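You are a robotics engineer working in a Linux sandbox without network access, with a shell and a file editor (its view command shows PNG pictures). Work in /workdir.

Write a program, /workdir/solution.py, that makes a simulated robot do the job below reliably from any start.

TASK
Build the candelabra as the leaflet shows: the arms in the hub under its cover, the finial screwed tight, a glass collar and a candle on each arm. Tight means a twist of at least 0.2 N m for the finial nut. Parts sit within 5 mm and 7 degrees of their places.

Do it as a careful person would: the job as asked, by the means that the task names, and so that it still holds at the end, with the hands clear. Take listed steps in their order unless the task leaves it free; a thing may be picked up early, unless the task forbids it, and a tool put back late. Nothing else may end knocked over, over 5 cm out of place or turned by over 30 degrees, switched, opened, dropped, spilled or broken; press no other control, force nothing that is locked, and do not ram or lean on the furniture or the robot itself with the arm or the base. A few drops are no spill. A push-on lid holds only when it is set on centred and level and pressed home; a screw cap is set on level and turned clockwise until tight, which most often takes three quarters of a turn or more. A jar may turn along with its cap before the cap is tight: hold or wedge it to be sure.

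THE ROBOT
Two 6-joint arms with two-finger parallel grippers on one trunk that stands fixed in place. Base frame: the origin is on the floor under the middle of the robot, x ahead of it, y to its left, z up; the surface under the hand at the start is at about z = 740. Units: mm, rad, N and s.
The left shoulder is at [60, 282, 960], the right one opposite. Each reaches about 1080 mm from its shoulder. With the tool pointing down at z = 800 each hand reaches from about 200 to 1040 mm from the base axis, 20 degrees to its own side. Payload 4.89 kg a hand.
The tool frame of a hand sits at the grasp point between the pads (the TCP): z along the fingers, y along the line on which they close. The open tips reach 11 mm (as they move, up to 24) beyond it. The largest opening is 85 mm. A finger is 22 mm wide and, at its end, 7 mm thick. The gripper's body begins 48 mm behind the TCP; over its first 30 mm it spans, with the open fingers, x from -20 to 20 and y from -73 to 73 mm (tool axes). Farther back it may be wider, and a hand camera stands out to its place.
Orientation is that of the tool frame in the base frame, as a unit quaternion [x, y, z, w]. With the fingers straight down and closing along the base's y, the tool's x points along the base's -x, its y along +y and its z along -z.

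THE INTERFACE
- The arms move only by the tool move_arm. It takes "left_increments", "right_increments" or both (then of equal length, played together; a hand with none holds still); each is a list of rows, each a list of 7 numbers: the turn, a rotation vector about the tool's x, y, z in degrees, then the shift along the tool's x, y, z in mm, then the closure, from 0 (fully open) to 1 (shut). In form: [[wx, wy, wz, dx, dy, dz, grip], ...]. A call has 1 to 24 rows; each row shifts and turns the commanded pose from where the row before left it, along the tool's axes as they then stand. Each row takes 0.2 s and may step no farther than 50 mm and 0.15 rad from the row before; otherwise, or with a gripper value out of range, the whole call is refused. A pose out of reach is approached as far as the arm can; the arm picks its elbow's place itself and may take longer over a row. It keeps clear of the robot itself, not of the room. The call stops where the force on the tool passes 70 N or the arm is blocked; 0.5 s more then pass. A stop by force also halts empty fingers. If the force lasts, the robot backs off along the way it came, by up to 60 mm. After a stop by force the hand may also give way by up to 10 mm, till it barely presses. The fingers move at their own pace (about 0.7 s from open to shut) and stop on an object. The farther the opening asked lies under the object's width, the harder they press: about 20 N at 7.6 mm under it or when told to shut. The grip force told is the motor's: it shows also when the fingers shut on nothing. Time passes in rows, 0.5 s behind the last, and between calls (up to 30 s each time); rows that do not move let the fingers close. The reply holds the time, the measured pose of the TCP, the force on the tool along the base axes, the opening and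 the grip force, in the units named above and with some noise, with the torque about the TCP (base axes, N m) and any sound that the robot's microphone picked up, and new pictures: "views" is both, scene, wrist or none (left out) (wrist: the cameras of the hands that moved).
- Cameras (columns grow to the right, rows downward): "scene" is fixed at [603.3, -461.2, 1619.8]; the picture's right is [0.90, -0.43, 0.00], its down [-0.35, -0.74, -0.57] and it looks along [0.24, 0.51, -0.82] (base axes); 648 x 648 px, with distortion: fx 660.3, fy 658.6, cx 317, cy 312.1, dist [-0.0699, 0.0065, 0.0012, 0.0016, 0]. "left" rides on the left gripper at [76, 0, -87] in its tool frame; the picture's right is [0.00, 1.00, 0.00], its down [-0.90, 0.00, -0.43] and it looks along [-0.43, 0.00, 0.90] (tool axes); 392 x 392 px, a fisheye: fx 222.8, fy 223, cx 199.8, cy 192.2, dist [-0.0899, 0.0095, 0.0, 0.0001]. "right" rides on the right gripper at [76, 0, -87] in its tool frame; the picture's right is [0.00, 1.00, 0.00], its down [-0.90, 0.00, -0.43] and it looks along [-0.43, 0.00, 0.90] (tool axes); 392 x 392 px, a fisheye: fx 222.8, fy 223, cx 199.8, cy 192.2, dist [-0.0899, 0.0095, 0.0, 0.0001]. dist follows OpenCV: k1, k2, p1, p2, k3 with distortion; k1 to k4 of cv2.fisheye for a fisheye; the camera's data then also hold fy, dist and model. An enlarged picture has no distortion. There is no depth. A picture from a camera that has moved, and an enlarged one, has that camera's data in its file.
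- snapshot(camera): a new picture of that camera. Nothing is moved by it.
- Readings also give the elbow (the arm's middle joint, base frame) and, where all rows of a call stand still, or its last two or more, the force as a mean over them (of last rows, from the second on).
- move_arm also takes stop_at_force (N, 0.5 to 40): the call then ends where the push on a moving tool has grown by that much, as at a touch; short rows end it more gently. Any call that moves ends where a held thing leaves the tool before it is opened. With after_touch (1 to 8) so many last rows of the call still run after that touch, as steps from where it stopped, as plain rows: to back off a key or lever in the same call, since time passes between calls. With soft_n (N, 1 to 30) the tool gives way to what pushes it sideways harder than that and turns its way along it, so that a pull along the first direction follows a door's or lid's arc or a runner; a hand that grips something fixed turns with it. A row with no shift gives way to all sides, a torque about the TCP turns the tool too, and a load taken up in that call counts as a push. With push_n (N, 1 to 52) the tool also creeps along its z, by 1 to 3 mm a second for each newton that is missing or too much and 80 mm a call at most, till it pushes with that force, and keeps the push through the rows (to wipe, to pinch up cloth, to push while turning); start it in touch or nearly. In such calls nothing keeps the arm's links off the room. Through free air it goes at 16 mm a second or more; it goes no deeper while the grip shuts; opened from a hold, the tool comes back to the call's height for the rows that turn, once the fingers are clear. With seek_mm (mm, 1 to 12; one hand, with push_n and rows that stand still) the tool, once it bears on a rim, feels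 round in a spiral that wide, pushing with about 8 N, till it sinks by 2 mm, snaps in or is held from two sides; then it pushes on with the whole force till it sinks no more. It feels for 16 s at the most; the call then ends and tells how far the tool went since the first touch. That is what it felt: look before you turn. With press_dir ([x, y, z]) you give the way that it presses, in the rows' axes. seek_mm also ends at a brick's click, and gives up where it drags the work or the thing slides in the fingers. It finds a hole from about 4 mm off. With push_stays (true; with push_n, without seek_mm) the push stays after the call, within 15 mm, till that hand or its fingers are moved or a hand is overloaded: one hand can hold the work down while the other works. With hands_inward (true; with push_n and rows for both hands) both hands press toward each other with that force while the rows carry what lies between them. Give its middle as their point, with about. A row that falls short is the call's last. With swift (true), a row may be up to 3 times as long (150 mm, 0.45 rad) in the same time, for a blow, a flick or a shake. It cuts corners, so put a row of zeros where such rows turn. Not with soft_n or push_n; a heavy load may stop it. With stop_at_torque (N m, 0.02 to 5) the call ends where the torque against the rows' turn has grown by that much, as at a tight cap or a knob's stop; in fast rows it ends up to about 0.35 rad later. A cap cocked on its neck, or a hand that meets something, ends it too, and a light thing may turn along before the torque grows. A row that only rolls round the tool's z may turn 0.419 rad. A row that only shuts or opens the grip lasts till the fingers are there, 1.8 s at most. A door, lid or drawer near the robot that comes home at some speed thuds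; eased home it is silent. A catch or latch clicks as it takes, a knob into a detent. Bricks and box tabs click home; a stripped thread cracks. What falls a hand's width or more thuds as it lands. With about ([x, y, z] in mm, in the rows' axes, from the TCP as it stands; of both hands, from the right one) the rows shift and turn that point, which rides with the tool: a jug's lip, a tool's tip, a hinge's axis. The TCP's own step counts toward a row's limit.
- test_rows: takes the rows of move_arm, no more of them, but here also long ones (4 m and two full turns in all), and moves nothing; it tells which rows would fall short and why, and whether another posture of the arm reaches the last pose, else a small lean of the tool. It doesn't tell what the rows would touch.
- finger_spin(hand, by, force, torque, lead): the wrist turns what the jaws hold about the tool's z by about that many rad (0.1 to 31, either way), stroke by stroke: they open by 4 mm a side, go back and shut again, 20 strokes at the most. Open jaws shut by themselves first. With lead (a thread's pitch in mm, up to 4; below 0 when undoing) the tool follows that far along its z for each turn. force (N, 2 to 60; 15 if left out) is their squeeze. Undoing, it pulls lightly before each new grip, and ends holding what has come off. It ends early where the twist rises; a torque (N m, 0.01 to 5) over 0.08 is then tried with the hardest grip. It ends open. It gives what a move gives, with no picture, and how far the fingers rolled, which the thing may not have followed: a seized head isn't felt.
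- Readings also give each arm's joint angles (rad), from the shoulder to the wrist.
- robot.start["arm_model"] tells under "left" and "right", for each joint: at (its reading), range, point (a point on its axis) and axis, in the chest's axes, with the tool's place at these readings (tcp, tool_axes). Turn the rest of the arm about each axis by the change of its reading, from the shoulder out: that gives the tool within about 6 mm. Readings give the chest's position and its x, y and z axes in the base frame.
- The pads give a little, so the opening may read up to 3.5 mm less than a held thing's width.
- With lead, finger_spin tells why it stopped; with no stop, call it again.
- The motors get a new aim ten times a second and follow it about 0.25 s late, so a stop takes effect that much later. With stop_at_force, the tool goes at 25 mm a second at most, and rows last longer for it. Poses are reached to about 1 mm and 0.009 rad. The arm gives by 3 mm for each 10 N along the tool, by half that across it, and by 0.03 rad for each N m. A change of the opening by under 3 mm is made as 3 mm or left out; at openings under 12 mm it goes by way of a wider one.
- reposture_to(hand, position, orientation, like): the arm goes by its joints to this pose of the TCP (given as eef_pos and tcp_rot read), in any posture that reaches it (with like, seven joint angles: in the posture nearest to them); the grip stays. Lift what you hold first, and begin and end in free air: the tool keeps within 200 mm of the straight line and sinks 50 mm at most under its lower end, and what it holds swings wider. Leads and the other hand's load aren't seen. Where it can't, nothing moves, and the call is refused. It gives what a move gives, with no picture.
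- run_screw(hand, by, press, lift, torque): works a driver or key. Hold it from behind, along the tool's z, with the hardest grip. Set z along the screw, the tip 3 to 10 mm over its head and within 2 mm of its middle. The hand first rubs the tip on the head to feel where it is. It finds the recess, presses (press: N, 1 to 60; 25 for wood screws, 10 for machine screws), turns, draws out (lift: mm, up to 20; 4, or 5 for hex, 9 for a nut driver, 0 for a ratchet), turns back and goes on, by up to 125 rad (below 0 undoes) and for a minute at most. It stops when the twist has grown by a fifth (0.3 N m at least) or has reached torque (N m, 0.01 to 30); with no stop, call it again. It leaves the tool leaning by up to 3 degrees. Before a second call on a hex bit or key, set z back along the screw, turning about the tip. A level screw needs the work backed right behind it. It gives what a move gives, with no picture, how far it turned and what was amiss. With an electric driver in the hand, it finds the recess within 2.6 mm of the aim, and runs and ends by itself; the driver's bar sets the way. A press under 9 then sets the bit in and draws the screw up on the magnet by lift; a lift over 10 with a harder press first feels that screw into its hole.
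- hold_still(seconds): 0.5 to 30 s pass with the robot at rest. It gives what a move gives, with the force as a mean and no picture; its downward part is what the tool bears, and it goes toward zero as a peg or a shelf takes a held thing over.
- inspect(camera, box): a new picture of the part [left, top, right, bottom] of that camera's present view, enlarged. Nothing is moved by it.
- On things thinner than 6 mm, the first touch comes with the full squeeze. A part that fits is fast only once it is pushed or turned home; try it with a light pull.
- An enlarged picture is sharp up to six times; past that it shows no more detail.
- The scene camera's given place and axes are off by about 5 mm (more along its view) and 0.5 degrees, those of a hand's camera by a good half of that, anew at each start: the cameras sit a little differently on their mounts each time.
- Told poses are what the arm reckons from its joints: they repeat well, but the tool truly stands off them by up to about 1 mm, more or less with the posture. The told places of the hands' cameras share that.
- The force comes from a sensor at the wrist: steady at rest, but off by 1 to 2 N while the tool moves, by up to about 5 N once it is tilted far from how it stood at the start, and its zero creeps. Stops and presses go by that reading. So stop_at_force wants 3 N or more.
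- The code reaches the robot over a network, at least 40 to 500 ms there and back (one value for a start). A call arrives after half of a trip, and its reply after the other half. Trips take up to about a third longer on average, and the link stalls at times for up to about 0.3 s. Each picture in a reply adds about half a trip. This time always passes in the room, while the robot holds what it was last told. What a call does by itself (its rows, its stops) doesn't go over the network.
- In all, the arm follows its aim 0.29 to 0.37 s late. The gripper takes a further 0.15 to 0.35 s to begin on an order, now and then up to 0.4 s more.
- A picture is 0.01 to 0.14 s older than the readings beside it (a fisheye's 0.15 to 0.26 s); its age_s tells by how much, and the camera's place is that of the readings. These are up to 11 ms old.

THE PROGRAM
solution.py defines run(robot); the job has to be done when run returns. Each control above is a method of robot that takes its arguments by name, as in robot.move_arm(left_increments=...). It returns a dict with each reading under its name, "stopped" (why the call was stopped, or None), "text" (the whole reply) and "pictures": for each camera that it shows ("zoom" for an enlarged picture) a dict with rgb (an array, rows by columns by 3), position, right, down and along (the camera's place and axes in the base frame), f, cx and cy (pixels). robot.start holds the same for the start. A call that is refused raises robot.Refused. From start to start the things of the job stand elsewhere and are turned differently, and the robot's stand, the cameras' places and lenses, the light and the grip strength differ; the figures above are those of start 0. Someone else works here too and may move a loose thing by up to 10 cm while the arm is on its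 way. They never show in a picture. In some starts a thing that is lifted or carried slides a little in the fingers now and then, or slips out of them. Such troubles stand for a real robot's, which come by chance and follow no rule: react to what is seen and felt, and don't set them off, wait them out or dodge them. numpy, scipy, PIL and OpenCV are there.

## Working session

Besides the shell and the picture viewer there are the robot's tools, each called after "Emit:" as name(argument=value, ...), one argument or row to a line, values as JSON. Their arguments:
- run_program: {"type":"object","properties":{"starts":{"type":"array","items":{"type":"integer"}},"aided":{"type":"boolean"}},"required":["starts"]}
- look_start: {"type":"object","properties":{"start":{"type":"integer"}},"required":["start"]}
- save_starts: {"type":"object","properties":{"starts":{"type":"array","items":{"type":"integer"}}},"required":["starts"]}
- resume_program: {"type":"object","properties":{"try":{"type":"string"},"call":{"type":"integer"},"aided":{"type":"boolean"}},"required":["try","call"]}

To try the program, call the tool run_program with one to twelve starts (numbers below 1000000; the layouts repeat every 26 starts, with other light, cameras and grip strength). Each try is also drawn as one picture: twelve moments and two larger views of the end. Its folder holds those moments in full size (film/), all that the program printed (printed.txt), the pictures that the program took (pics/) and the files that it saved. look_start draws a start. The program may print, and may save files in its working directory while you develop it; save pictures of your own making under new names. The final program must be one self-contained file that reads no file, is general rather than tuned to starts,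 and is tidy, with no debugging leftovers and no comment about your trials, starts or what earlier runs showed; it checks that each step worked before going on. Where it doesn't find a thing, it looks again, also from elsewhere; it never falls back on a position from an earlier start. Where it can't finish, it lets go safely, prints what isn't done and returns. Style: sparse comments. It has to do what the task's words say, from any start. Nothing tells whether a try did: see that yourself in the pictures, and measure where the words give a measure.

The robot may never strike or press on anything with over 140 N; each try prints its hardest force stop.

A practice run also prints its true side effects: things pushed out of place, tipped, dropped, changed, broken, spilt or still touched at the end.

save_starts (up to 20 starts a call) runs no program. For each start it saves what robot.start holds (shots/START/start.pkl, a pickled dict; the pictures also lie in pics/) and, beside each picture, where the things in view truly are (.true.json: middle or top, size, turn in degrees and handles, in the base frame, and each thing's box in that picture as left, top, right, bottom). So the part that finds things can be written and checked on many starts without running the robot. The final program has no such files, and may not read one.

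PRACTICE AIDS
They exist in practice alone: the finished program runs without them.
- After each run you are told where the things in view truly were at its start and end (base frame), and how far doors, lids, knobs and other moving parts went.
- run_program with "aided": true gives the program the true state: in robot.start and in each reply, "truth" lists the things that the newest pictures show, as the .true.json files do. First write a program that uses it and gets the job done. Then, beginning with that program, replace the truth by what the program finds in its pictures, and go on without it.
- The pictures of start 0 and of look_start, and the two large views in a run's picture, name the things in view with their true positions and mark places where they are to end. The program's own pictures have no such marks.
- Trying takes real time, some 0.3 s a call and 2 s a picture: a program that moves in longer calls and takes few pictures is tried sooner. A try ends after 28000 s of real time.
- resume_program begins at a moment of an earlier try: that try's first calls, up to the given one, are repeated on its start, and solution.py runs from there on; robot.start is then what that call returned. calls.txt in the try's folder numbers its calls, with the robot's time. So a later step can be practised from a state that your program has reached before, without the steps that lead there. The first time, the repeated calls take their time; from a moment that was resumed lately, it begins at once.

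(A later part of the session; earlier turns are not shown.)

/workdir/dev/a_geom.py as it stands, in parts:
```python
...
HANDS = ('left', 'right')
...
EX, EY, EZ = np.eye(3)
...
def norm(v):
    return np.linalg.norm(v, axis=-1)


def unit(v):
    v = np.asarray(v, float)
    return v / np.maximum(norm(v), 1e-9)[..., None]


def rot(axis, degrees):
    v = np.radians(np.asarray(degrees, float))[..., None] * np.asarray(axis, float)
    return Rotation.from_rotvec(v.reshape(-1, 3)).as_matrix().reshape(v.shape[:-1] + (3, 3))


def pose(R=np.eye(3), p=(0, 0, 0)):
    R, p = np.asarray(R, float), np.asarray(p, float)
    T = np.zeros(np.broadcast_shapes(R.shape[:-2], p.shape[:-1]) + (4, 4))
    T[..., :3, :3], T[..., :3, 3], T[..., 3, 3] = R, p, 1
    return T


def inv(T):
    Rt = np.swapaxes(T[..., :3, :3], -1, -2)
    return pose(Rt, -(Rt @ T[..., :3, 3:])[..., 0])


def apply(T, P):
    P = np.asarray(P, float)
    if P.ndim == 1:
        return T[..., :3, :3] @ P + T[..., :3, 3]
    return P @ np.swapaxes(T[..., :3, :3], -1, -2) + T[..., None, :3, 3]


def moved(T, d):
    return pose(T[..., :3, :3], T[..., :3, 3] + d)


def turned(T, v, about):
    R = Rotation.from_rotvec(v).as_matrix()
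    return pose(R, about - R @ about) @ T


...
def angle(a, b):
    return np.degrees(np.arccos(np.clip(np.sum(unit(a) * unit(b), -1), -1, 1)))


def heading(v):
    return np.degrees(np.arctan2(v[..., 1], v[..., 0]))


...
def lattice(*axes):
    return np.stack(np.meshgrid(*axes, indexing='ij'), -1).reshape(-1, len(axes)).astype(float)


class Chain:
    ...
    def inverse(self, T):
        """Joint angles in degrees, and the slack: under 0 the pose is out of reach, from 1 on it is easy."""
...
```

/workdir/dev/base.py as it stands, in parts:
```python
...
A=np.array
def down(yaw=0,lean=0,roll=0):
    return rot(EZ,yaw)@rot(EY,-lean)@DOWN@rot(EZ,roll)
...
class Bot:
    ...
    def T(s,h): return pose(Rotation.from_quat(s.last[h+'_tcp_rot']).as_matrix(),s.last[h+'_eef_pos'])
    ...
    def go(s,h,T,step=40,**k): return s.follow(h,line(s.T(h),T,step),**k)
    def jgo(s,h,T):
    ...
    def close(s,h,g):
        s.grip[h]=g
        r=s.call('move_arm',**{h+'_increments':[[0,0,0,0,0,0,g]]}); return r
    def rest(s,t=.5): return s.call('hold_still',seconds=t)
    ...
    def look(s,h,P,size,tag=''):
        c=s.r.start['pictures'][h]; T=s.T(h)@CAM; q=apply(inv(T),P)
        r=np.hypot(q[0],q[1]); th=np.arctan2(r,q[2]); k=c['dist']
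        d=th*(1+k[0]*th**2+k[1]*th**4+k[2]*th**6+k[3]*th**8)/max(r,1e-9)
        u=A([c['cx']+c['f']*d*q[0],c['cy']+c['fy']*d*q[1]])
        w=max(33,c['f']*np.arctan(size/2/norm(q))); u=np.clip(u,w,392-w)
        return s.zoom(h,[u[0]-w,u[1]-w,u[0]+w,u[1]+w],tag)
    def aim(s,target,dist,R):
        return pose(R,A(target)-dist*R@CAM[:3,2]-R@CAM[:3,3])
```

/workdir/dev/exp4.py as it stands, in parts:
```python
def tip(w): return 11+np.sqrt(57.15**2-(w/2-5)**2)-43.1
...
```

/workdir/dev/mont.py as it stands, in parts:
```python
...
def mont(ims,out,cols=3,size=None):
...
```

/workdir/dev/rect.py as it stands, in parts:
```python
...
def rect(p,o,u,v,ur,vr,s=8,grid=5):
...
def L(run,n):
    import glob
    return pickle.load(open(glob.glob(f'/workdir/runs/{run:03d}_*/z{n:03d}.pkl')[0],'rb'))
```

Emit:
run_program(
  starts=[0],
  aided=true,
)

```text
start 0: the program ran to its end; ended at 124 s after 81 calls; force stops 0; side effects: none; picture: runs/006_start0/film.png
truly, at the start (base frame, mm): candelabra foot middle [866.0, 149.0, 821.0], turned -130.0 degrees; glass bead middle [736.0, 297.0, 771.0], turned -71.0 degrees; hub cover middle [657.0, -151.0, 756.0], turned 37.0 degrees; arm hub middle [893.0, 303.0, 769.0], turned -147.0 degrees; candelabra arm middle [628.0, 431.0, 756.0], turned 120.0 degrees; glass collar middle [769.0, -82.0, 758.0], turned 180.0 degrees; short candle middle [873.0, -89.0, 795.0], turned -80.0 degrees; candelabra arm middle [786.0, 451.0, 784.0], turned -91.0 degrees; glass collar middle [823.0, -183.0, 758.0], turned -94.0 degrees; short candle middle [886.0, -163.0, 795.0], turned -80.0 degrees; candelabra arm middle [940.0, 435.0, 755.0], turned -75.0 degrees; glass collar middle [818.0, -261.0, 758.0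], turned -80.0 degrees; short candle middle [900.0, -237.0, 795.0], turned -80.0 degrees; finial nut middle [727.0, -262.0, 761.0], turned 56.0 degrees; parts board middle [803.0, -178.0, 752.0], turned -80.0 degrees; parts board middle [785.0, 399.0, 754.0], turned -91.0 degrees
truly, at the end (base frame, mm): candelabra foot middle [866.0, 149.0, 821.0], turned -130.0 degrees; glass bead middle [736.0, 297.0, 771.0], turned -71.0 degrees; hub cover middle [656.0, -151.0, 756.0], turned 36.0 degrees; arm hub middle [893.0, 303.0, 769.0], turned -147.0 degrees; candelabra arm middle [628.0, 431.0, 756.0], turned 120.0 degrees; glass collar middle [769.0, -82.0, 758.0], turned 180.0 degrees; short candle middle [873.0, -89.0, 795.0], turned -80.0 degrees; candelabra arm middle [786.0, 451.0, 784.0], turned -91.0 degrees; glass collar middle [823.0, -183.0, 758.0], turned -94.0 degrees; short candle middle [882.0, -217.0, 757.0], turned -48.0 degrees; candelabra arm middle [940.0, 435.0, 755.0], turned -75.0 degrees; glass collar middle [818.0, -261.0, 758.0], turned -80.0 degrees; short candle middle [900.0, -237.0, 795.0], turned -80.0 degrees; finial nut middle [728.0, -261.0, 761.0], turned 94.0 degrees; parts board middle [803.0, -178.0, 752.0], turned -80.0 degrees
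 open 54.1 19.7 None
STOP stopped in row 1 (right hand): the force on the tool changed by as much as was asked; the commanded pose now lies on the row's line, as far along as the tool got
down right 30.1 [656.2, -150.9, 773.1] F [-0.6, 0.0, 1.1] M [-0.02, -0.05, 0.01] open 53.1 18.0 stopped in row 1 (right hand): the force on the tool changed by as much as was asked; the commanded pose now lies on the row's line, as far along as the tool got
pre right 37.9 [769.1, -81.7, 771.4] F [0.5, -0.9, 0.5] M [0.13, 0.09, 0.01] open 78.4 0.1 None
collar right 40.1 [769.2, -81.7, 771.6] F [0.4, -0.9, 0.5] M [0.12, 0.09, 0.02] open 57.6 19.4 None
lifted right 43.4 [769.4, -82.1, 951.0] F [-0.1, -0.3, -0.7] M [0.05, -0.02, 0.0] open 57.6 19.2 None
STOP stopped in row 1 (right hand): the force on the tool changed by as much as was asked; the commanded pose now lies on the row's line, as far along as the tool got
down right 59.1 [768.8, -81.5, 771.2] F [0.1, 0.0, 0.7] M [0.05, 0.02, 0.01] open 57.6 19.5 stopped in row 1 (right hand): the force on the tool changed by as much as was asked; the commanded pose now lies on the row's line, as far along as the tool got
pre right 67.3 [886.7, -162.9, 840.4] F [0.0, -0.3, 0.7] M [0.03, 0.02, 0.02] open 38.7 0.1 None
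candle right 68.9 [886.7, -162.8, 840.3] F [-0.2, -0.3, 1.0] M [0.04, -0.03, 0.02] open 16.8 19.5 None
STOP stopped in row 5 (right hand): the held thing left the tool; the commanded pose is now the measured one
lifted right 72.2 [885.7, -162.9, 985.5] F [0.2, -0.5, 0.0] M [0.08, 0.03, 0.0] open 0.0 16.0 None
SLACK -0.10889022320700632 [  8.30662506  62.37256075  12.11663384  74.48919459  90.
 -81.69337494]
down right 90.8 [885.7, -162.8, 834.7] F [-0.3, -0.4, 0.6] M [0.07, -0.04, 0.02] open 0.0 16.2 None
pre right 99.5 [726.8, -262.4, 777.4] F [-0.2, 0.0, 0.2] M [0.0, -0.03, 0.03] open 46.7 0.0 None
finial right 101.7 [726.8, -262.4, 777.4] F [-0.1, -0.3, 0.4] M [0.07, -0.02, 0.03] open 26.9 19.9 None
lifted right 105.0 [726.7, -261.7, 956.1] F [0.1, -0.1, -0.5] M [0.02, 0.01, 0.0] open 26.9 20.1 None
STOP stopped in row 1 (right hand): the force on the tool changed by as much as was asked; the commanded pose now lies on the row's line, as far along as the tool got
down right 120.7 [726.9, -262.2, 777.1] F [0.5, 0.2, 0.4] M [0.01, -0.01, 0.02] open 26.4 19.7 stopped in row 1 (right hand): the force on the tool changed by as much as was asked; the commanded pose now lies on the row's line, as far along as the tool got
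```

```bash
cd /workdir; cut -c1-130 runs/006_start0/printed.txt | grep -v STOP; cat > /tmp/a.py <<'EOF'
import sys; sys.path.insert(0,'/workdir/dev')
from rect import *; from mont import mont
def pl(r,n,h,w,h0,h1,s):
    p=L(r,n); T=p['tools'][h]
    return rect(p,T[:3,3],T[:3,1],-T[:3,2],(-w,w),(h0,h1),s=s,grid=5)
raw=lambda r,n:L(r,n)['rgb'][...,::-1]
ims=[pl(5,11,'left',32,-40,24,8),pl(6,1,'right',32,-42,22,8),pl(6,4,'right',32,-42,22,8),pl(6,7,'right',60,-105,15,4.27),pl(6,10,'right',32,-42,22,8),raw(6,9)]
mont(ims,'/workdir/m1.png',3)
mont([raw(5,10),raw(5,12),raw(5,13),raw(5,15),raw(6,0),raw(6,2),raw(6,3),raw(6,5),raw(6,6),raw(6,8)],'/workdir/m2.png',5,330)
EOF
python3 /tmp/a.py
```

```text
pre right 7.5 [657.4, -151.2, 769.9] F [0.2, -0.4, 0.6] M [0.05, 0.03, 0.01] open 74.4 0.1 None
cover right 9.6 [657.4, -151.2, 770.1] F [0.5, -0.6, 0.4] M [0.03, 0.06, 0.02] open 54.1 19.6 None
lifted right 12.9 [656.5, -151.1, 950.3] F [0.0, -0.4, -1.0] M [0.06, 0.0, 0.0] open 54.1 19.7 None
down right 30.1 [656.2, -150.9, 773.1] F [-0.6, 0.0, 1.1] M [-0.02, -0.05, 0.01] open 53.1 18.0 stopped in row 1 (right hand): the
pre right 37.9 [769.1, -81.7, 771.4] F [0.5, -0.9, 0.5] M [0.13, 0.09, 0.01] open 78.4 0.1 None
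collar right 40.1 [769.2, -81.7, 771.6] F [0.4, -0.9, 0.5] M [0.12, 0.09, 0.02] open 57.6 19.4 None
lifted right 43.4 [769.4, -82.1, 951.0] F [-0.1, -0.3, -0.7] M [0.05, -0.02, 0.0] open 57.6 19.2 None
down right 59.1 [768.8, -81.5, 771.2] F [0.1, 0.0, 0.7] M [0.05, 0.02, 0.01] open 57.6 19.5 stopped in row 1 (right hand): the for
pre right 67.3 [886.7, -162.9, 840.4] F [0.0, -0.3, 0.7] M [0.03, 0.02, 0.02] open 38.7 0.1 None
candle right 68.9 [886.7, -162.8, 840.3] F [-0.2, -0.3, 1.0] M [0.04, -0.03, 0.02] open 16.8 19.5 None
lifted right 72.2 [885.7, -162.9, 985.5] F [0.2, -0.5, 0.0] M [0.08, 0.03, 0.0] open 0.0 16.0 None
SLACK -0.10889022320700632 [  8.30662506  62.37256075  12.11663384  74.48919459  90.
 -81.69337494]
down right 90.8 [885.7, -162.8, 834.7] F [-0.3, -0.4, 0.6] M [0.07, -0.04, 0.02] open 0.0 16.2 None
pre right 99.5 [726.8, -262.4, 777.4] F [-0.2, 0.0, 0.2] M [0.0, -0.03, 0.03] open 46.7 0.0 None
finial right 101.7 [726.8, -262.4, 777.4] F [-0.1, -0.3, 0.4] M [0.07, -0.02, 0.03] open 26.9 19.9 None
lifted right 105.0 [726.7, -261.7, 956.1] F [0.1, -0.1, -0.5] M [0.02, 0.01, 0.0] open 26.9 20.1 None
down right 120.7 [726.9, -262.2, 777.1] F [0.5, 0.2, 0.4] M [0.01, -0.01, 0.02] open 26.4 19.7 stopped in row 1 (right hand): the 
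```

View /workdir/m1.png

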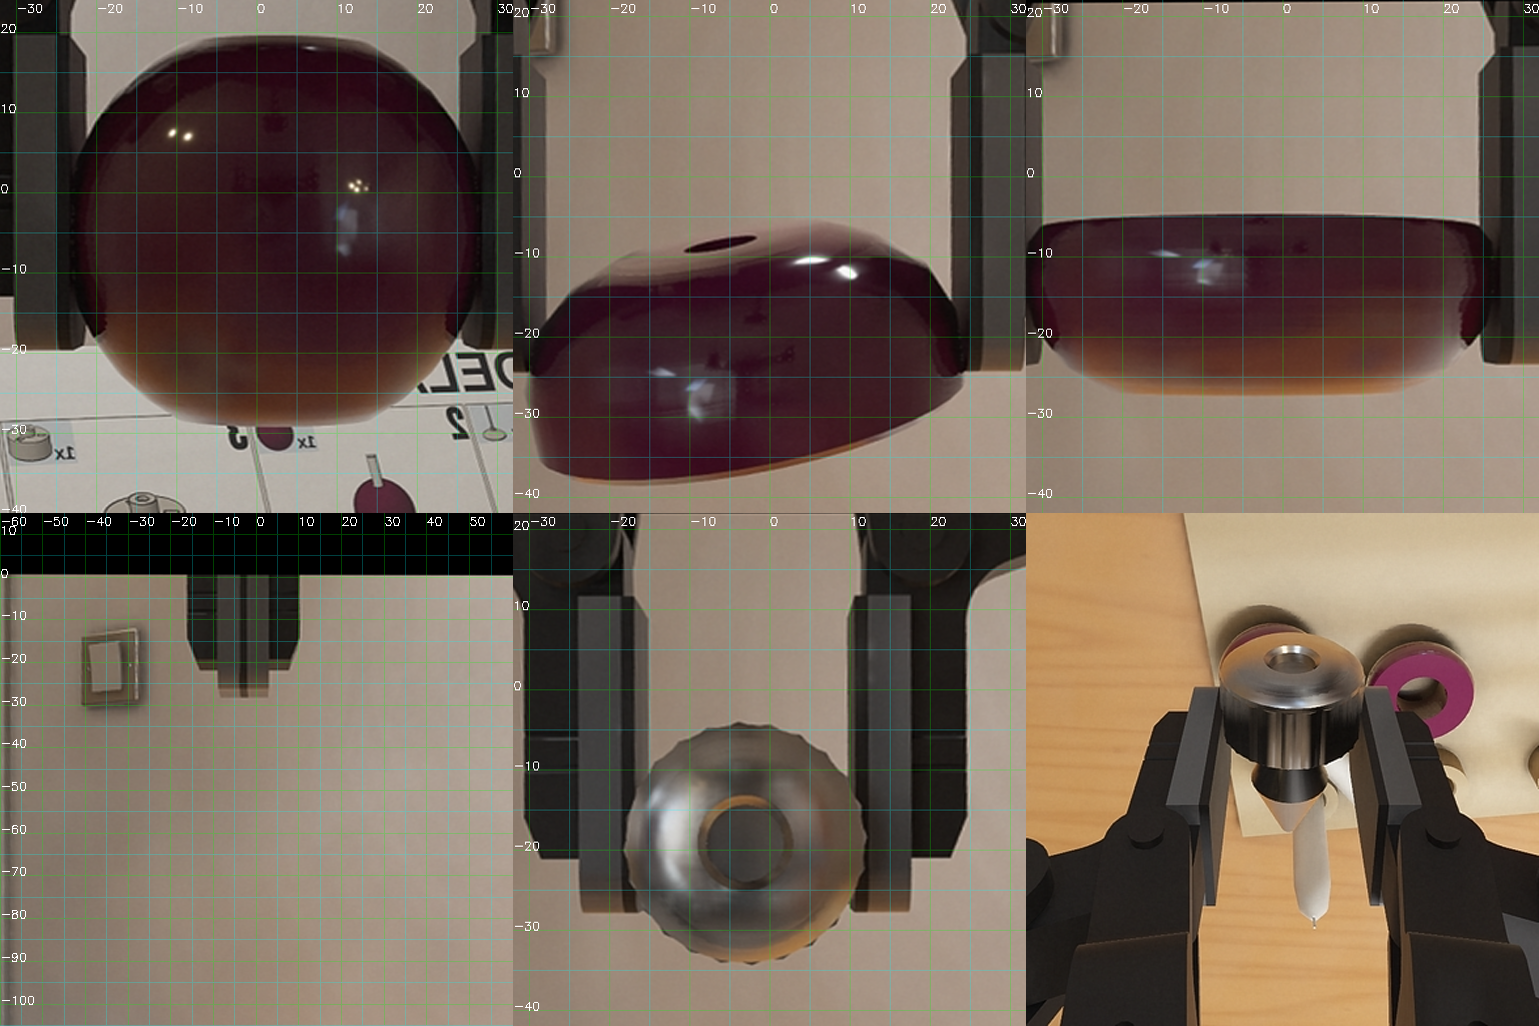

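View /workdir/m2.png

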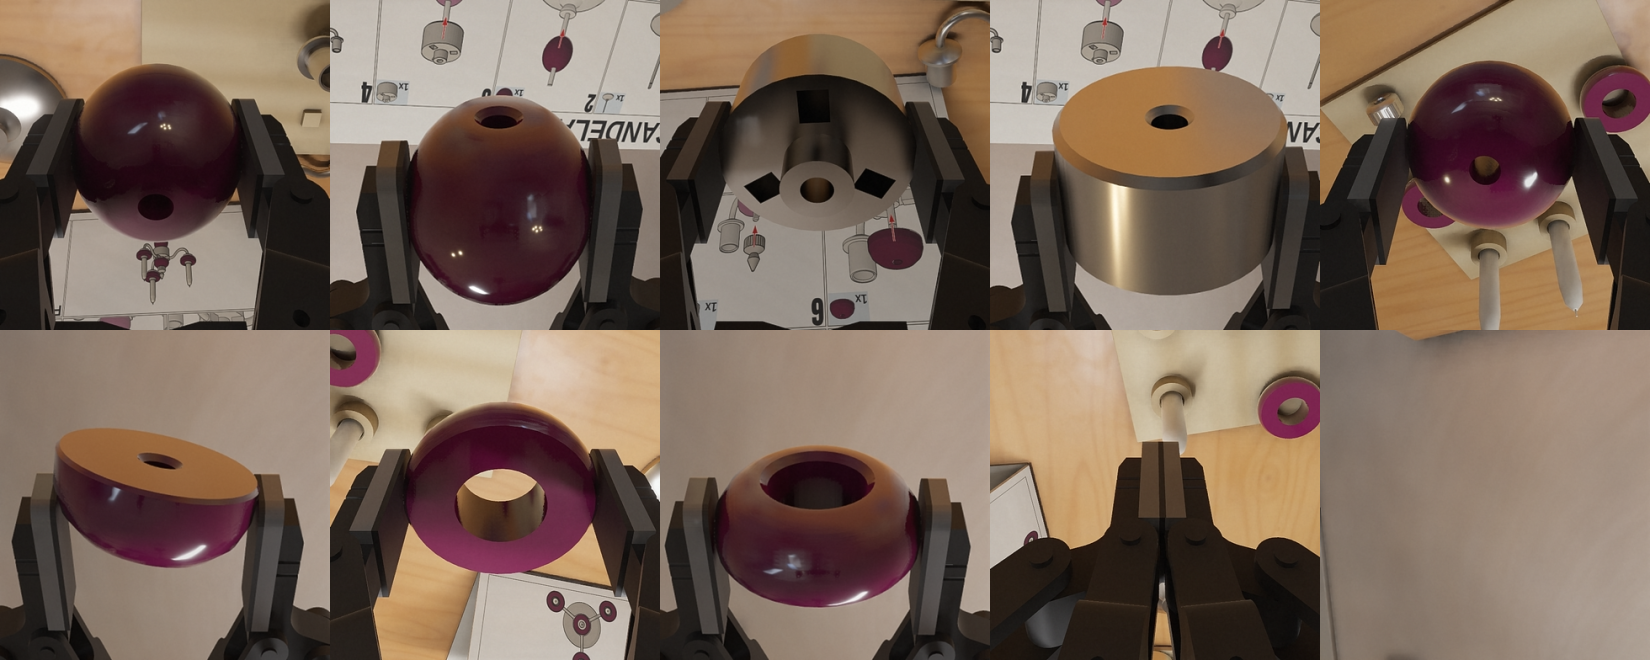

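```bash
cd /workdir
cat > /tmp/a.py <<'EOF'
exec(open('/workdir/dev/a_geom.py').read())
import sys; sys.path.insert(0,'/workdir/dev')
from rect import L
np.set_printoptions(precision=4,suppress=True,linewidth=150)
for r,n in [(5,0),(5,1),(5,6),(5,11),(5,10),(5,13),(6,0),(6,3),(6,1),(6,4),(4,0),(4,3),(4,18)]:
    p=L(r,n); T=p['tools'][p['hand']] if 'tools' in p else p['tool']
    C=inv(T)@pose(np.array([p['right'],p['down'],p['along']]).T,p['position'])
    print(p['hand'],C[:3,3],C[:3,0],C[:3,2],p['f'],p['cx'],p['cy'])
import pickle
for s in range(6):
  d=pickle.load(open(f'/workdir/shots/{s}/start.pkl','rb'))
  for h in HANDS:
    p=d['pictures'][h]; T=pose(Rotation.from_quat(d[h+'_tcp_rot']).as_matrix(),d[h+'_eef_pos'])
    C=inv(T)@pose(np.array([p['right'],p['down'],p['along']]).T,p['position'])
    print(s,h,C[:3,3],C[:3,0],C[:3,2],p['f'],p['cx'],p['cy'],p['dist'])
EOF
python3 /tmp/a.py
```

```text
right [ 75.9666   0.821  -86.1026] [-0.0011  1.     -0.0001] [-0.43   -0.0004  0.9028] 454.0 196.5 413.6
right [ 75.9667   1.1067 -86.1866] [-0.0011  0.9999  0.0028] [-0.4299 -0.003   0.9028] 453.6 197.9 413.5
right [ 75.9667   1.1067 -86.1866] [-0.0011  1.      0.0028] [-0.43   -0.003   0.9028] 270.9 197.2 185.6
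right [ 75.8949   1.3377 -85.8699] [-0.0014  0.9999  0.0026] [-0.4315 -0.003   0.9021] 846.7 193.9 628.4
left [ 76.6313  -0.2397 -85.8534] [-0.0015  1.     -0.001 ] [-0.4302  0.0002  0.9028] 447.1 195.8 67.6
left [ 76.4573  -0.1591 -86.1112] [-0.0007  1.     -0.0003] [-0.4297  0.      0.9031] 446.8 196.2 67.9
right [ 76.4828   0.7412 -87.1   ] [-0.0012  1.     -0.0006] [-0.4295 -0.      0.9031] 472.2 195.8 77.8
right [ 76.0438   0.9283 -87.2748] [-0.0012  1.0001 -0.0001] [-0.431  -0.0005  0.9024] 472.2 195.8 77.8
left [ 77.4634  -0.4021 -86.6139] [-0.0012  1.      0.0021] [-0.4303 -0.0025  0.9026] 849.0 196.3 630.1
left [ 77.4944  -0.6262 -86.5848] [0.0002 1.0001 0.0006] [-0.4307 -0.0005  0.9025] 850.2 196.3 630.4
left [ 77.3644  -0.3652 -86.0711] [-0.0003  1.      0.0002] [-0.4311 -0.0004  0.9023] 864.4 -133.0 -228.7
left [ 77.4216  -0.3655 -85.9891] [-0.0004  1.      0.0003] [-0.4311 -0.0004  0.9023] 854.8 533.9 -227.2
left [ 76.6267  -0.8534 -85.9534] [-0.0013  1.     -0.0028] [-0.4308  0.002   0.9024] 498.8 193.6 466.3
0 left [ 76.6  -0.1 -85.8] [-0.0009  1.     -0.0003] [-0.43   -0.0001  0.9028] 222.8 199.8 192.2 [-0.0899  0.0095  0.      0.0001]
0 right [ 76.2   1.  -87.2] [-0.0016  1.     -0.0004] [-0.43   -0.0003  0.9028] 222.8 199.8 192.2 [-0.0899  0.0095  0.      0.0001]
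1 left [ 76.2997  -0.3242 -85.7997] [-0.0006  1.     -0.0012] [-0.4292  0.0008  0.9032] 222.8 199.8 192.2 [-0.0899  0.0095  0.      0.0001]
1 right [ 76.6   1.  -87.5] [-0.0004  1.     -0.0003] [-0.4303  0.0002  0.9027] 222.8 199.8 192.2 [-0.0899  0.0095  0.      0.0001]
2 left [ 76.5  -0.3 -86.2] [0.0013 1.     0.0002] [-0.4309  0.0004  0.9024] 222.8 199.8 192.2 [-0.0899  0.0095  0.      0.0001]
2 right [ 75.5759   0.649  -87.149 ] [ 0.0002  1.     -0.0004] [-0.4311  0.0005  0.9022] 222.8 199.8 192.2 [-0.0899  0.0095  0.      0.0001]
3 left [ 77.829   -0.3    -85.5558] [-0.0002  1.     -0.0004] [-0.43    0.0003  0.9029] 222.8 199.8 192.2 [-0.0899  0.0095  0.      0.0001]
3 right [ 76.4256   0.7744 -87.2517] [0.001  1.     0.0002] [-0.4297  0.0002  0.903 ] 222.8 199.8 192.2 [-0.0899  0.0095  0.      0.0001]
4 left [ 75.9  -0.2 -86.2] [ 0.0009  1.     -0.0008] [-0.43    0.0011  0.9028] 222.8 199.8 192.2 [-0.0899  0.0095  0.      0.0001]
4 right [ 77.1  -0.5 -87.1] [ 0.0013  1.     -0.0009] [-0.43    0.0013  0.9029] 222.8 199.8 192.2 [-0.0899  0.0095  0.      0.0001]
5 left [ 76.1   0.3 -85.9] [ 0.0011  1.     -0.0016] [-0.431   0.002   0.9024] 222.8 199.8 192.2 [-0.0899  0.0095  0.      0.0001]
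5 right [ 76.6256  -1.1    -87.2534] [ 0.0003  1.     -0.002 ] [-0.4299  0.002   0.9029] 222.8 199.8 192.2 [-0.0899  0.0095  0.      0.0001]
```

```bash
cd /workdir; cat > dev/b_shapes.py <<'EOF'


# ---------------------------------------------------------------- shapes

def resample(points, step):
    points = np.asarray(points, float)
    s = np.r_[0, np.cumsum(norm(np.diff(points, axis=0)))]
    t = np.linspace(0, s[-1], max(2, int(round(s[-1] / step)) + 1))
    return np.stack([np.interp(t, s, c) for c in points.T], -1)


def box_distance(P, centre, half):
    d = np.abs(P - centre) - half
    return norm(np.maximum(d, 0)) + np.minimum(d.max(-1), 0)


class Field:
    """Signed distance to a filled polygon or a curve in a plane, as a table."""

    def __init__(self, points, filled, cell=0.25):
        self.cell, self.low = cell, points.min(0) - 12
        size = np.ceil((points.max(0) + 12 - self.low) / cell).astype(int)
        mask = np.zeros(size, np.uint8)
        corners = [np.round((points - self.low)[:, ::-1] / cell * 16).astype(np.int32)]
        if filled:
            cv2.fillPoly(mask, corners, 1, shift=4)
        else:
            cv2.polylines(mask, corners, False, 1, shift=4)
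        self.table = (ndimage.distance_transform_edt(mask == 0) - ndimage.distance_transform_edt(mask) + mask) * cell

    def __call__(self, a, b):
        i, j = (a - self.low[0]) / self.cell + 0.5, (b - self.low[1]) / self.cell + 0.5
        ci, cj = np.clip(i, 0, self.table.shape[0] - 1), np.clip(j, 0, self.table.shape[1] - 1)
        return np.hypot(self.table[ci.astype(int), cj.astype(int)], self.cell * np.hypot(i - ci, j - cj)) * \
            np.sign(self.table[ci.astype(int), cj.astype(int)] + 1e-9)


class Shape:
    """A rigid thing: its distance field, points on its skin, and the edges that it shows from a given eye."""

    def __init__(self, name, step=2.0):
        self.name, self.step = name, step
        self.solids, self.skins, self.pairs, self.creases = [], [], [], []

    def patch(self, P, N):
        both = np.concatenate([P, N], -1)
        self.pairs.append(np.stack([both, np.roll(both, 1, 1)], -2).reshape(-1, 2, 6))
        self.pairs.append(np.stack([both[:-1], both[1:]], -2).reshape(-1, 2, 6))

    def crease(self, P, tangent, first, second, weight):
        self.creases.append(np.concatenate(
            [*np.broadcast_arrays(P, tangent, first, second), np.full((len(P), 1), weight)], -1))

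    def lathe(self, profile, at=(0, 0, 0), sharp=25):
        """The profile runs anticlockwise in (radius, height); a third number weighs that corner's edge."""
        weights = [p[2] if len(p) > 2 else 1.0 for p in profile]
        C = np.array([p[:2] for p in profile], float)
        sides = unit(np.diff(C, axis=0))
        faces = sides[:, ::-1] * [1, -1]

        def spin(rz, count):
            a = np.arange(count) * 2 * np.pi / count
            return np.stack(np.broadcast_arrays(rz[..., :1] * np.cos(a), rz[..., :1] * np.sin(a), rz[..., 1:]), -1)

        def around(radius):
            return max(12, int(2 * np.pi * radius / self.step))

        for i, face in enumerate(faces):
            rz = resample(C[i:i + 2], self.step)
            rz, count = (rz[1:] + rz[:-1]) / 2, around(C[i:i + 2, 0].max())
            outer = face[0] > -0.01
            if outer:
                self.skins.append(spin(rz, count).reshape(-1, 3) + at)
            if outer and face[0] > 0.01:
                self.patch(spin(rz, max(count, 36)) + at, spin(np.tile(face, (len(rz), 1)), max(count, 36)))
            if i and C[i, 0] > 0:
                count, before = around(C[i, 0]), faces[i - 1]
                ring = spin(C[i], count)
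                plain = angle(before, face) < sharp
                self.crease(ring + at, unit(np.cross(EZ, ring)), spin(before, count), spin(face, count),
                            0.0 if plain else weights[i])
        field = Field(np.r_[C, C[::-1] * [-1, 1]], True)
        self.solids.append(lambda P: field(np.hypot(P[..., 0] - at[0], P[..., 1] - at[1]), P[..., 2] - at[2]))
        return self

    def tube(self, curve, radius):
        C = resample(curve, self.step)
        side = unit(np.gradient(C, axis=0)) @ [[0, 0, 1], [-1, 0, 0]]
        a = np.arange(18)[:, None] * np.pi / 9
        N = side[:, None] * np.cos(a) + EY * np.sin(a)
        P = (C @ [[1, 0, 0], [0, 0, 1]])[:, None] + radius * N
        self.patch(P, N)
        self.skins.append(P.reshape(-1, 3))
        field = Field(curve, False)
        self.solids.append(lambda Q: np.hypot(field(Q[..., 0], Q[..., 2]), Q[..., 1]) - radius)
        return self

    def prism(self, corners, top, up=EZ, weight=1.0, hole=False):
        """Edges of a flat polygon that runs anticlockwise about `up`, and of the walls that go `top` down from it."""
        corners = np.asarray(corners, float)
        sides = unit(np.roll(corners, -1, 0) - corners)
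        walls = np.cross(sides, up) * (-1 if hole else 1)
        for i, corner in enumerate(corners):
            P = resample([corner, corners[(i + 1) % len(corners)]], self.step)
            P = (P[1:] + P[:-1]) / 2
            self.crease(P, sides[i], up, walls[i], weight)
            if top:
                self.crease(P - top * up, sides[i], -up, walls[i], weight)
                P = resample([corner, corner - top * up], self.step)
                self.crease((P[1:] + P[:-1]) / 2, up, walls[i - 1], walls[i], weight)
        return self

    def box(self, low, high, weight=1.0):
        (x0, y0, z0), (x1, y1, z1) = low, high
        self.prism([(x0, y0, z1), (x1, y0, z1), (x1, y1, z1), (x0, y1, z1)], z1 - z0, weight=weight)
        centre, half = np.add(low, high) / 2, np.subtract(high, low) / 2
        P = lattice(*[resample([[a], [b]], self.step)[:, 0] for a, b in zip(low, high)])
        self.skins.append(P[box_distance(P, centre, half) > -0.01])
        self.solids.append(lambda Q: box_distance(Q, centre, half))
        return self

    def finish(self, **facts):
        self.__dict__.update(facts)
        skin = np.concatenate(self.skins)
        self.skin = skin[np.unique(np.round(skin / (2 * self.step)), axis=0, return_index=True)[1]]
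        self.middle = (skin.min(0) + skin.max(0)) / 2
        self.reach = norm(skin - self.middle).max()
        self.pairs = np.concatenate(self.pairs) if self.pairs else np.zeros((0, 2, 6))
        self.offsets = np.sum(self.pairs[..., :3] * self.pairs[..., 3:], -1)
        self.normals = np.ascontiguousarray(self.pairs[..., 3:].reshape(-1, 3))
        self.creases = np.concatenate(self.creases)
        self.strides = np.cumsum(np.minimum(1.2 + 0.15 * np.arange(40), 3.5))
        self.strides = self.strides[self.strides < 2 * self.reach, None]
        return self

    def distance(self, P):
        return np.min([solid(P) for solid in self.solids], 0)

    def edges(self, eye, spacing=None):
        """Edge points seen from the eye, the normals of their planes of sight, weights, and which are outlines."""
        g = (self.normals @ eye).reshape(-1, 2) - self.offsets
        cross = g[:, 0] * g[:, 1] < 0
        s = (g[cross, :1] / (g[cross, :1] - g[cross, 1:]))
        rim = self.pairs[cross, 0] * (1 - s) + self.pairs[cross, 1] * s
        C = self.creases
        sight = unit(eye - C[:, :3])
        first, second = np.sum(C[:, 6:9] * sight, -1), np.sum(C[:, 9:12] * sight, -1)
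        outline = first * second < 0
        across = np.cross(C[:, 3:6], sight)
        keep = (outline | ((first > 0) & (C[:, 12] > 0))) & (norm(across) > 0.25)
        across = unit(across[keep])
        across *= np.sign(np.sum(across * (C[keep, 6:9] + C[keep, 9:12]), -1) + 1e-9)[:, None]
        P, N = np.r_[rim[:, :3], C[keep, :3]], np.r_[unit(rim[:, 3:]), across]
        weight = np.r_[np.full(len(rim), 0.7), np.where(outline[keep], np.maximum(C[keep, 12], 0.7), C[keep, 12])]
        outline = np.r_[np.ones(len(rim), bool), outline[keep]]
        if spacing:
            cell = np.round(P / spacing) @ [1, 1e3, 1e6]
            pick = np.unique(cell, return_index=True)[1]
            P, N, weight, outline = P[pick], N[pick], weight[pick], outline[pick]
        ray = P + self.strides[:, None] * unit(eye - P)
        seen = (self.distance(ray).min(0) > -0.3) & (self.distance(P + 0.4 * N * outline[:, None]) > -0.3)
        return P[seen], N[seen], weight[seen], outline[seen]
EOF
cat > dev/d_vision.py <<'EOF'


# ---------------------------------------------------------------- pictures

class View:
    """A pinhole picture with its edge maps. `hidden` tells which points other things cover."""

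    def __init__(self, picture, camera, hidden=None):
        self.camera, self.hidden = camera, hidden
        self.f, self.centre = picture['f'], np.array([picture['cx'], picture['cy']])
        self.rgb = picture['rgb']
        self.size = np.array(self.rgb.shape[1::-1])
        image = np.log(self.rgb.astype(np.float32) + 25)
        grey = image.mean(-1, keepdims=True)
        image = grey + 1.6 * (image - grey)
        self.levels = []
        for _ in range(4):
            smooth = cv2.GaussianBlur(image, (0, 0), 0.7)
            gx, gy = cv2.Scharr(smooth, -1, 1, 0, scale=1 / 32), cv2.Scharr(smooth, -1, 0, 1, scale=1 / 32)
            tensor = np.stack([(gx * gx - gy * gy).mean(-1), (2 * gx * gy).mean(-1)], -1)
            self.levels.append(cv2.GaussianBlur(tensor, (0, 0), 0.6))
            image = cv2.pyrDown(image)
        self.faint = 0.012 + 2 * np.sqrt(np.percentile(norm(self.levels[0]), 30))

    @property
    def eye(self):
        return self.camera[:3, 3]

    def project(self, P):
        q = (P - self.eye) @ self.camera[:3, :3]
        depth = np.maximum(q[..., 2], 1.0)
        return self.centre + self.f * q[..., :2] / depth[..., None], depth

    def rays(self, uv):
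        uv = (np.asarray(uv, float) - self.centre) / self.f
        return np.concatenate([uv, np.ones(uv.shape[:-1] + (1,))], -1) @ self.camera[:3, :3].T

    def at_height(self, uv, z):
        rays = self.rays(uv)
        return self.eye + rays * (z - self.eye[2]) / rays[..., 2:]

    def shows(self, P, border=3):
        uv, _ = self.project(P)
        inside = ((uv > border) & (uv < self.size - 1 - border)).all(-1)
        if self.hidden is not None and inside.any():
            inside[inside] = ~self.hidden(P[inside])
        return inside

    def edges(self, shape, T, spacing=None):
        P, N, weight, outline = shape.edges(apply(inv(T), self.eye), spacing)
        P, N = apply(T, P), N @ T[:3, :3].T
        seen = self.shows(P)
        return P[seen], N[seen], weight[seen], outline[seen], weight.sum()

    def search(self, P, N, width):
        """Offsets in mm along N of the picture's edges near the points, with their strengths."""
        uv, depth = self.project(P)
        normal = N @ self.camera[:3, :3]
        stretch = norm(normal[:, :2])
        normal = normal[:, :2] / stretch[:, None]
        pixel = depth / self.f * stretch
        span = 2.5 * width / np.median(pixel)
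        tier = int(np.clip(np.ceil(np.log2(span / 9)), 0, len(self.levels) - 1))
        count = int(max(span / 2 ** tier, 5)) + 1
        steps = np.arange(-count, count + 1)
        at = (uv[:, None] / 2 ** tier + steps[:, None] * normal[:, None]).astype(np.float32)
        tensor = cv2.remap(self.levels[tier], at, None, cv2.INTER_LINEAR)
        energy = norm(tensor) + 1e-12
        wanted = np.stack([normal[:, 0] ** 2 - normal[:, 1] ** 2, 2 * normal[:, 0] * normal[:, 1]], -1)
        agree = np.maximum(np.sum(tensor * wanted[:, None], -1) / energy, 0)[:, 1:-1]
        g = np.sqrt(energy)
        before, here, after = g[:, :-2], g[:, 1:-1], g[:, 2:]
        peak = (here >= before) & (here > after)
        shift = np.clip((before - after) / (2 * np.minimum(before - 2 * here + after, -1e-9)), -0.5, 0.5)
        strength = peak * agree ** 3 * here ** 2 / (here ** 2 + self.faint ** 2) * (1 + np.minimum(here, 0.15) / 0.15) / 2
        return (steps[1:-1] + shift) * (pixel * 2 ** tier)[:, None], strength, pixel


def match(view, P, N, width):
    offset, strength, pixel = view.search(P, N, width)
    width = np.maximum(width, 0.8 * pixel)[:, None]
    pull = strength * np.exp(-0.5 * (offset / width) ** 2)
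    best = pull.max(1)
    share = pull ** 3 + 1e-12
    return np.sum(share * offset, 1) / share.sum(1), best, pixel, strength.mean(1)


def fit(shape, T, views, widths=(3, 2, 1.3, 0.8, 0.5, 0.35), prior=None, spacing=None, rounds=2):
    """Aligns the shape's edges with the views. `prior` gives rows and residuals that tie the pose down."""
    for width in widths:
        seen = [(view, view.edges(shape, T, spacing)) for view in views]
        start = T
        for _ in range(rounds):
            middle = apply(T, shape.middle)
            H, b = np.diag([1 / 0.15 ** 2] * 3 + [1 / 5.0 ** 2] * 3), np.zeros(6)
            D = T @ inv(start)
            for view, (P, N, weight, _, _) in seen:
                if len(P) < 5:
                    continue
                P, N = apply(D, P), N @ D[:3, :3].T
                offset, trust, pixel, _ = match(view, P, N, width)
                J = np.c_[np.cross(P - middle, N), N]
                w = weight * trust / (0.15 + 0.25 * width ** 2 + 2 * pixel ** 2)
                H, b = H + (J.T * w) @ J, b + (J.T * w) @ offset
            if prior:
                J, residual = prior(T, middle)
                H, b = H + J.T @ J, b + J.T @ residual
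            step = np.linalg.solve(H, b)
            T = moved(turned(T, step[:3], middle), step[3:])
    return T


def support(shape, T, views, width=0.5):
    """How well the views bear the pose out, from 0 to 1, and how many whole views' worth of it they show."""
    found = total = shown = 0.0
    for view in views:
        P, N, weight, _, whole = view.edges(shape, T)
        if len(P) >= 5:
            _, trust, _, _ = match(view, P, N, width)
            chance = (match(view, P + 5 * width * N, N, width)[1] + match(view, P - 5 * width * N, N, width)[1]) / 2
            found += weight @ (trust - 0.5 * chance)
            total += weight.sum()
            shown += weight.sum() / whole
    return (found / total if total else 0.0), shown
EOF
cat > dev/c_parts.py <<'EOF'


# ---------------------------------------------------------------- the kit

def arc(radius, height, first, last, count):
    a = np.radians(np.linspace(first, last, count))
    return [(radius * np.cos(x), height + radius * np.sin(x)) for x in a]


def square(x, z, long, wide):
    return np.array([(x - long / 2, -wide / 2, z), (x + long / 2, -wide / 2, z),
                     (x + long / 2, wide / 2, z), (x - long / 2, wide / 2, z)])


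def make_parts(v):
  kit = {}
  kit['foot'] = Shape('foot', 3.0).lathe(
    [(0, 0), (60, 0), (60, v['f1']), (v['f2'], v['f3']), (v['f4'], v['f5']), (v['f6'], v['f7'], 0.5), (v['f8'], v['f9'], 0.3), (v['f10'], v['f11'], 0.5), (v['f10'], v['f12']), (4, v['f12'], 0.5),
     (4, v['f13'], 0.5), (v['f14'], 162, 0.5), (0, 162)]).finish()
  kit['bead'] = Shape('bead').lathe(
    [(v['b1'], 1.5), (v['b2'], 0), *[(r,z,0) for r,z in arc(v['b3'], 23, -62.2, 62.2, 9)], (v['b1'], 46), (v['b1'], 1.5)]).finish()
  hub = Shape('hub').lathe([(v['h1'], 1.5), (v['h2'], 0), (27.5, 0, 0.5), (v['h0'], 1.5, 0.5), (v['h0'], v['h3']), (v['h4'], v['h3'], 0.5), (v['h4'], v['h5']), (v['h1'], v['h5']), (v['h1'], 1.5)])
  for k in range(3):
    hub.prism(square(v['h6'], v['h3'], v['h7'], v['h8']) @ rot(EZ, 120 * k).T, 0, weight=2.0, hole=True)
  kit['hub'] = hub.finish()
  bend = CubicSpline(np.arange(8), [(9, 5), (18, v['t1']), (28, v['t2']), (38, v['t3']), (50, v['t4']), (64, v['t5']), (v['t6'], -17), (v['t7'], 0)])(np.linspace(0, 7, 80))
  kit['arm'] = Shape('arm').box((-v['a1'], -v['a2'], v['a3']), (v['a1'], v['a2'], 0)).box((v['a4'], -v['a5'], 0), (v['a6'], v['a5'], v['a7'])).tube(bend, v['a8']).lathe(
    [(0, v['a10']), (v['a9'], v['a10'], 0.5), (v['a11'], v['a12'], 0.7), (v['a11'], v['a13']), (v['a14'], v['a13'], 0.5), (v['a14'], v['a15']), (v['a16'], v['a15']), (v['a17'], v['a15'] - 1.2, 0.5), (v['a17'], 16, 0.3), (0, 16)], (v['a0'], 0, 0)).finish()
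  kit['cover'] = Shape('cover').lathe(
    [(v['c0'], 1.5), (6.2, 0), (27, 0), (v['c1'], 5), (v['c2'], 11), (v['c3'], 16.5), (v['c4'], 20.5, 0), (v['c5'], 22, 0), (v['c0'], 22), (v['c0'], 1.5)]).finish()
  kit['collar'] = Shape('collar').lathe(
    [(v['k0'], 1.5), (14.8, 0), (v['k1'], 0, 0), (v['k2'], 3, 0), (v['k3'], 8, 0), (v['k4'], 14, 0), (v['k5'], 20), (v['k0'], 20), (v['k0'], 1.5)]).finish()
  kit['finial'] = Shape('finial', 1.5).lathe(
    [(0, 12), (3.8, 12), (3.8, 1), (v['n0'], 0), (v['n1'], 0, 0.5), (v['n2'], v['n3']), (v['n2'], v['n4']), (v['n5'], v['n6'], 0.7), (v['n7'], v['n8']), (v['n9'], 42), (0, 42)]).finish()
  kit['candle'] = Shape('candle').lathe([(0, 0), (8, 0), (9, 1), (v['d0'], v['d1']), (v['d2'], v['d3'], 0), (v['d4'], 94), (0, 94)]).finish()
  return kit
V=dict(f1=3.5,f2=48,f3=9,f4=34,f5=14,f6=20,f7=17,f8=8,f9=24,f10=14,f11=35,f12=38,f13=161,f14=3.2,
b1=4.6,b2=6.2,b3=26,h0=29,h1=4.6,h2=6.1,h3=30,h4=10,h5=41,h6=20,h7=10.5,h8=9.5,
t1=4.5,t2=-0.5,t3=-11,t4=-20.5,t5=-23,t6=75,t7=80,a0=80,a1=5,a2=4.5,a3=-24,a4=-5,a5=5.5,a6=9,a7=10,a8=4,a9=6,a10=0,a11=18,a12=6,a13=9,a14=12.5,a15=39,a16=10.8,a17=9.6,
c0=4.6,c1=27,c2=25.5,c3=22,c4=16,c5=11,k0=13.2,k1=17,k2=22.5,k3=27,k4=29,k5=27.3,n0=4.8,n1=11.5,n2=13.8,n3=2,n4=16,n5=5,n6=21,n7=7.7,n8=29,n9=1,d0=9,d1=75,d2=7.2,d3=87,d4=2)
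EOF
cat > dev/exp5.py <<'EOF'
def run(robot):
    b=Bot(robot); tr={}
    for t in robot.start['truth']: tr.setdefault(t['name'],[]).append(t)
    for h in HANDS:
        b.jgo(h,pose(down(0,10),[740,380 if h=='left' else -200,960])); b.rest(1)
        for g in (0,.6):
            b.close(h,g); b.rest()
            if g==0:
                b.look(h,apply(b.T(h),[0,45,-8]),60,'finger'); b.look(h,apply(b.T(h),[0,-45,-8]),60,'finger')
            b.look(h,apply(b.T(h),[0,0,0]),130 if g==0 else 70,'finger')
        b.close(h,0)
    def orbit(h,P,size,tag,dist=190):
        P=A(P,float); n=0; base=heading(P-b.ch[h].base)
        for yaw,lean in ((-130,0),(-65,10),(0,35),(0,-10),(65,10),(130,0),(40,40),(-40,40)):
            T=b.aim(P,dist,down(base+yaw,lean))
            if b.ch[h].inverse(T)[1]<0 or T[2,3]<(930 if abs(T[1,3]-149)<110 and T[0,3]>760 else 845) or T[0,3]>930: continue
            b.jgo(h,T); b.rest(); b.look(h,P,size,tag); n+=1
        print(tag,n)
        b.go(h,moved(b.T(h),[0,0,40]))
    orbit('left',[786,451,784],135,'arm1',210); orbit('left',[736,297,771],80,'bead'); orbit('left',[893,303,769],90,'hub'); orbit('left',[628,431,756],135,'arm0',210)
    orbit('left',[866,149,821],200,'foot',300)
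    b.jgo('left',pose(down(0),[600,400,1050]))
    orbit('right',[657,-151,756],80,'cover'); orbit('right',[727,-262,761],65,'finial');orbit('right',[769,-82,758],80,'collar');orbit('right',[886,-163,795],120,'candle',230)
EOF
cat dev/a_geom.py dev/base.py dev/exp5.py > solution.py
```

```text
(no output)
```

Emit:
run_program(
  starts=[0],
  aided=true,
)

```text
start 0: the program ran to its end; ended at 208 s after 150 calls; force stops 0; side effects: none; picture: runs/007_start0/film.png
truly, at the start (base frame, mm): candelabra foot middle [866.0, 149.0, 821.0], turned -130.0 degrees; glass bead middle [736.0, 297.0, 771.0], turned -71.0 degrees; hub cover middle [657.0, -151.0, 756.0], turned 37.0 degrees; arm hub middle [893.0, 303.0, 769.0], turned -147.0 degrees; candelabra arm middle [628.0, 431.0, 756.0], turned 120.0 degrees; glass collar middle [769.0, -82.0, 758.0], turned 180.0 degrees; short candle middle [873.0, -89.0, 795.0], turned -80.0 degrees; candelabra arm middle [786.0, 451.0, 784.0], turned -91.0 degrees; glass collar middle [823.0, -183.0, 758.0], turned -94.0 degrees; short candle middle [886.0, -163.0, 795.0], turned -80.0 degrees; candelabra arm middle [940.0, 435.0, 755.0], turned -75.0 degrees; glass collar middle [818.0, -261.0, 758.0], turned -80.0 degrees; short candle middle [900.0, -237.0, 795.0], turned -80.0 degrees; finial nut middle [727.0, -262.0, 761.0], turned 56.0 degrees; parts board middle [803.0, -178.0, 752.0], turned -80.0 degrees; parts board middle [785.0, 399.0, 754.0], turned -91.0 degrees
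truly, at the end (base frame, mm): candelabra foot middle [773.0, 155.0, 821.0], turned -129.0 degrees; glass bead middle [736.0, 297.0, 771.0], turned -71.0 degrees; hub cover middle [657.0, -151.0, 756.0], turned 37.0 degrees; arm hub middle [893.0, 303.0, 769.0], turned -147.0 degrees; candelabra arm middle [628.0, 431.0, 756.0], turned 120.0 degrees; glass collar middle [769.0, -82.0, 758.0], turned 180.0 degrees; short candle middle [873.0, -89.0, 795.0], turned -80.0 degrees; candelabra arm middle [786.0, 451.0, 784.0], turned -91.0 degrees; glass collar middle [823.0, -183.0, 758.0], turned -94.0 degrees; short candle middle [886.0, -163.0, 795.0], turned -80.0 degrees; candelabra arm middle [940.0, 435.0, 755.0], turned -75.0 degrees; glass collar middle [818.0, -261.0, 758.0], turned -80.0 degrees; short candle middle [900.0, -237.0, 795.0], turned -80.0 degrees; finial nut middle [727.0, -262.0, 761.0], turned 56.0 degrees; parts board middle [803.0, -178.0, 752.0], turned -80.0 degrees; parts board middle [785.0, 399.0, 754.0], turned -91.0 degrees
arm1 8
bead 5
hub 5
arm0 5
foot 5
cover 0
finial 3
collar 0
candle 7
```

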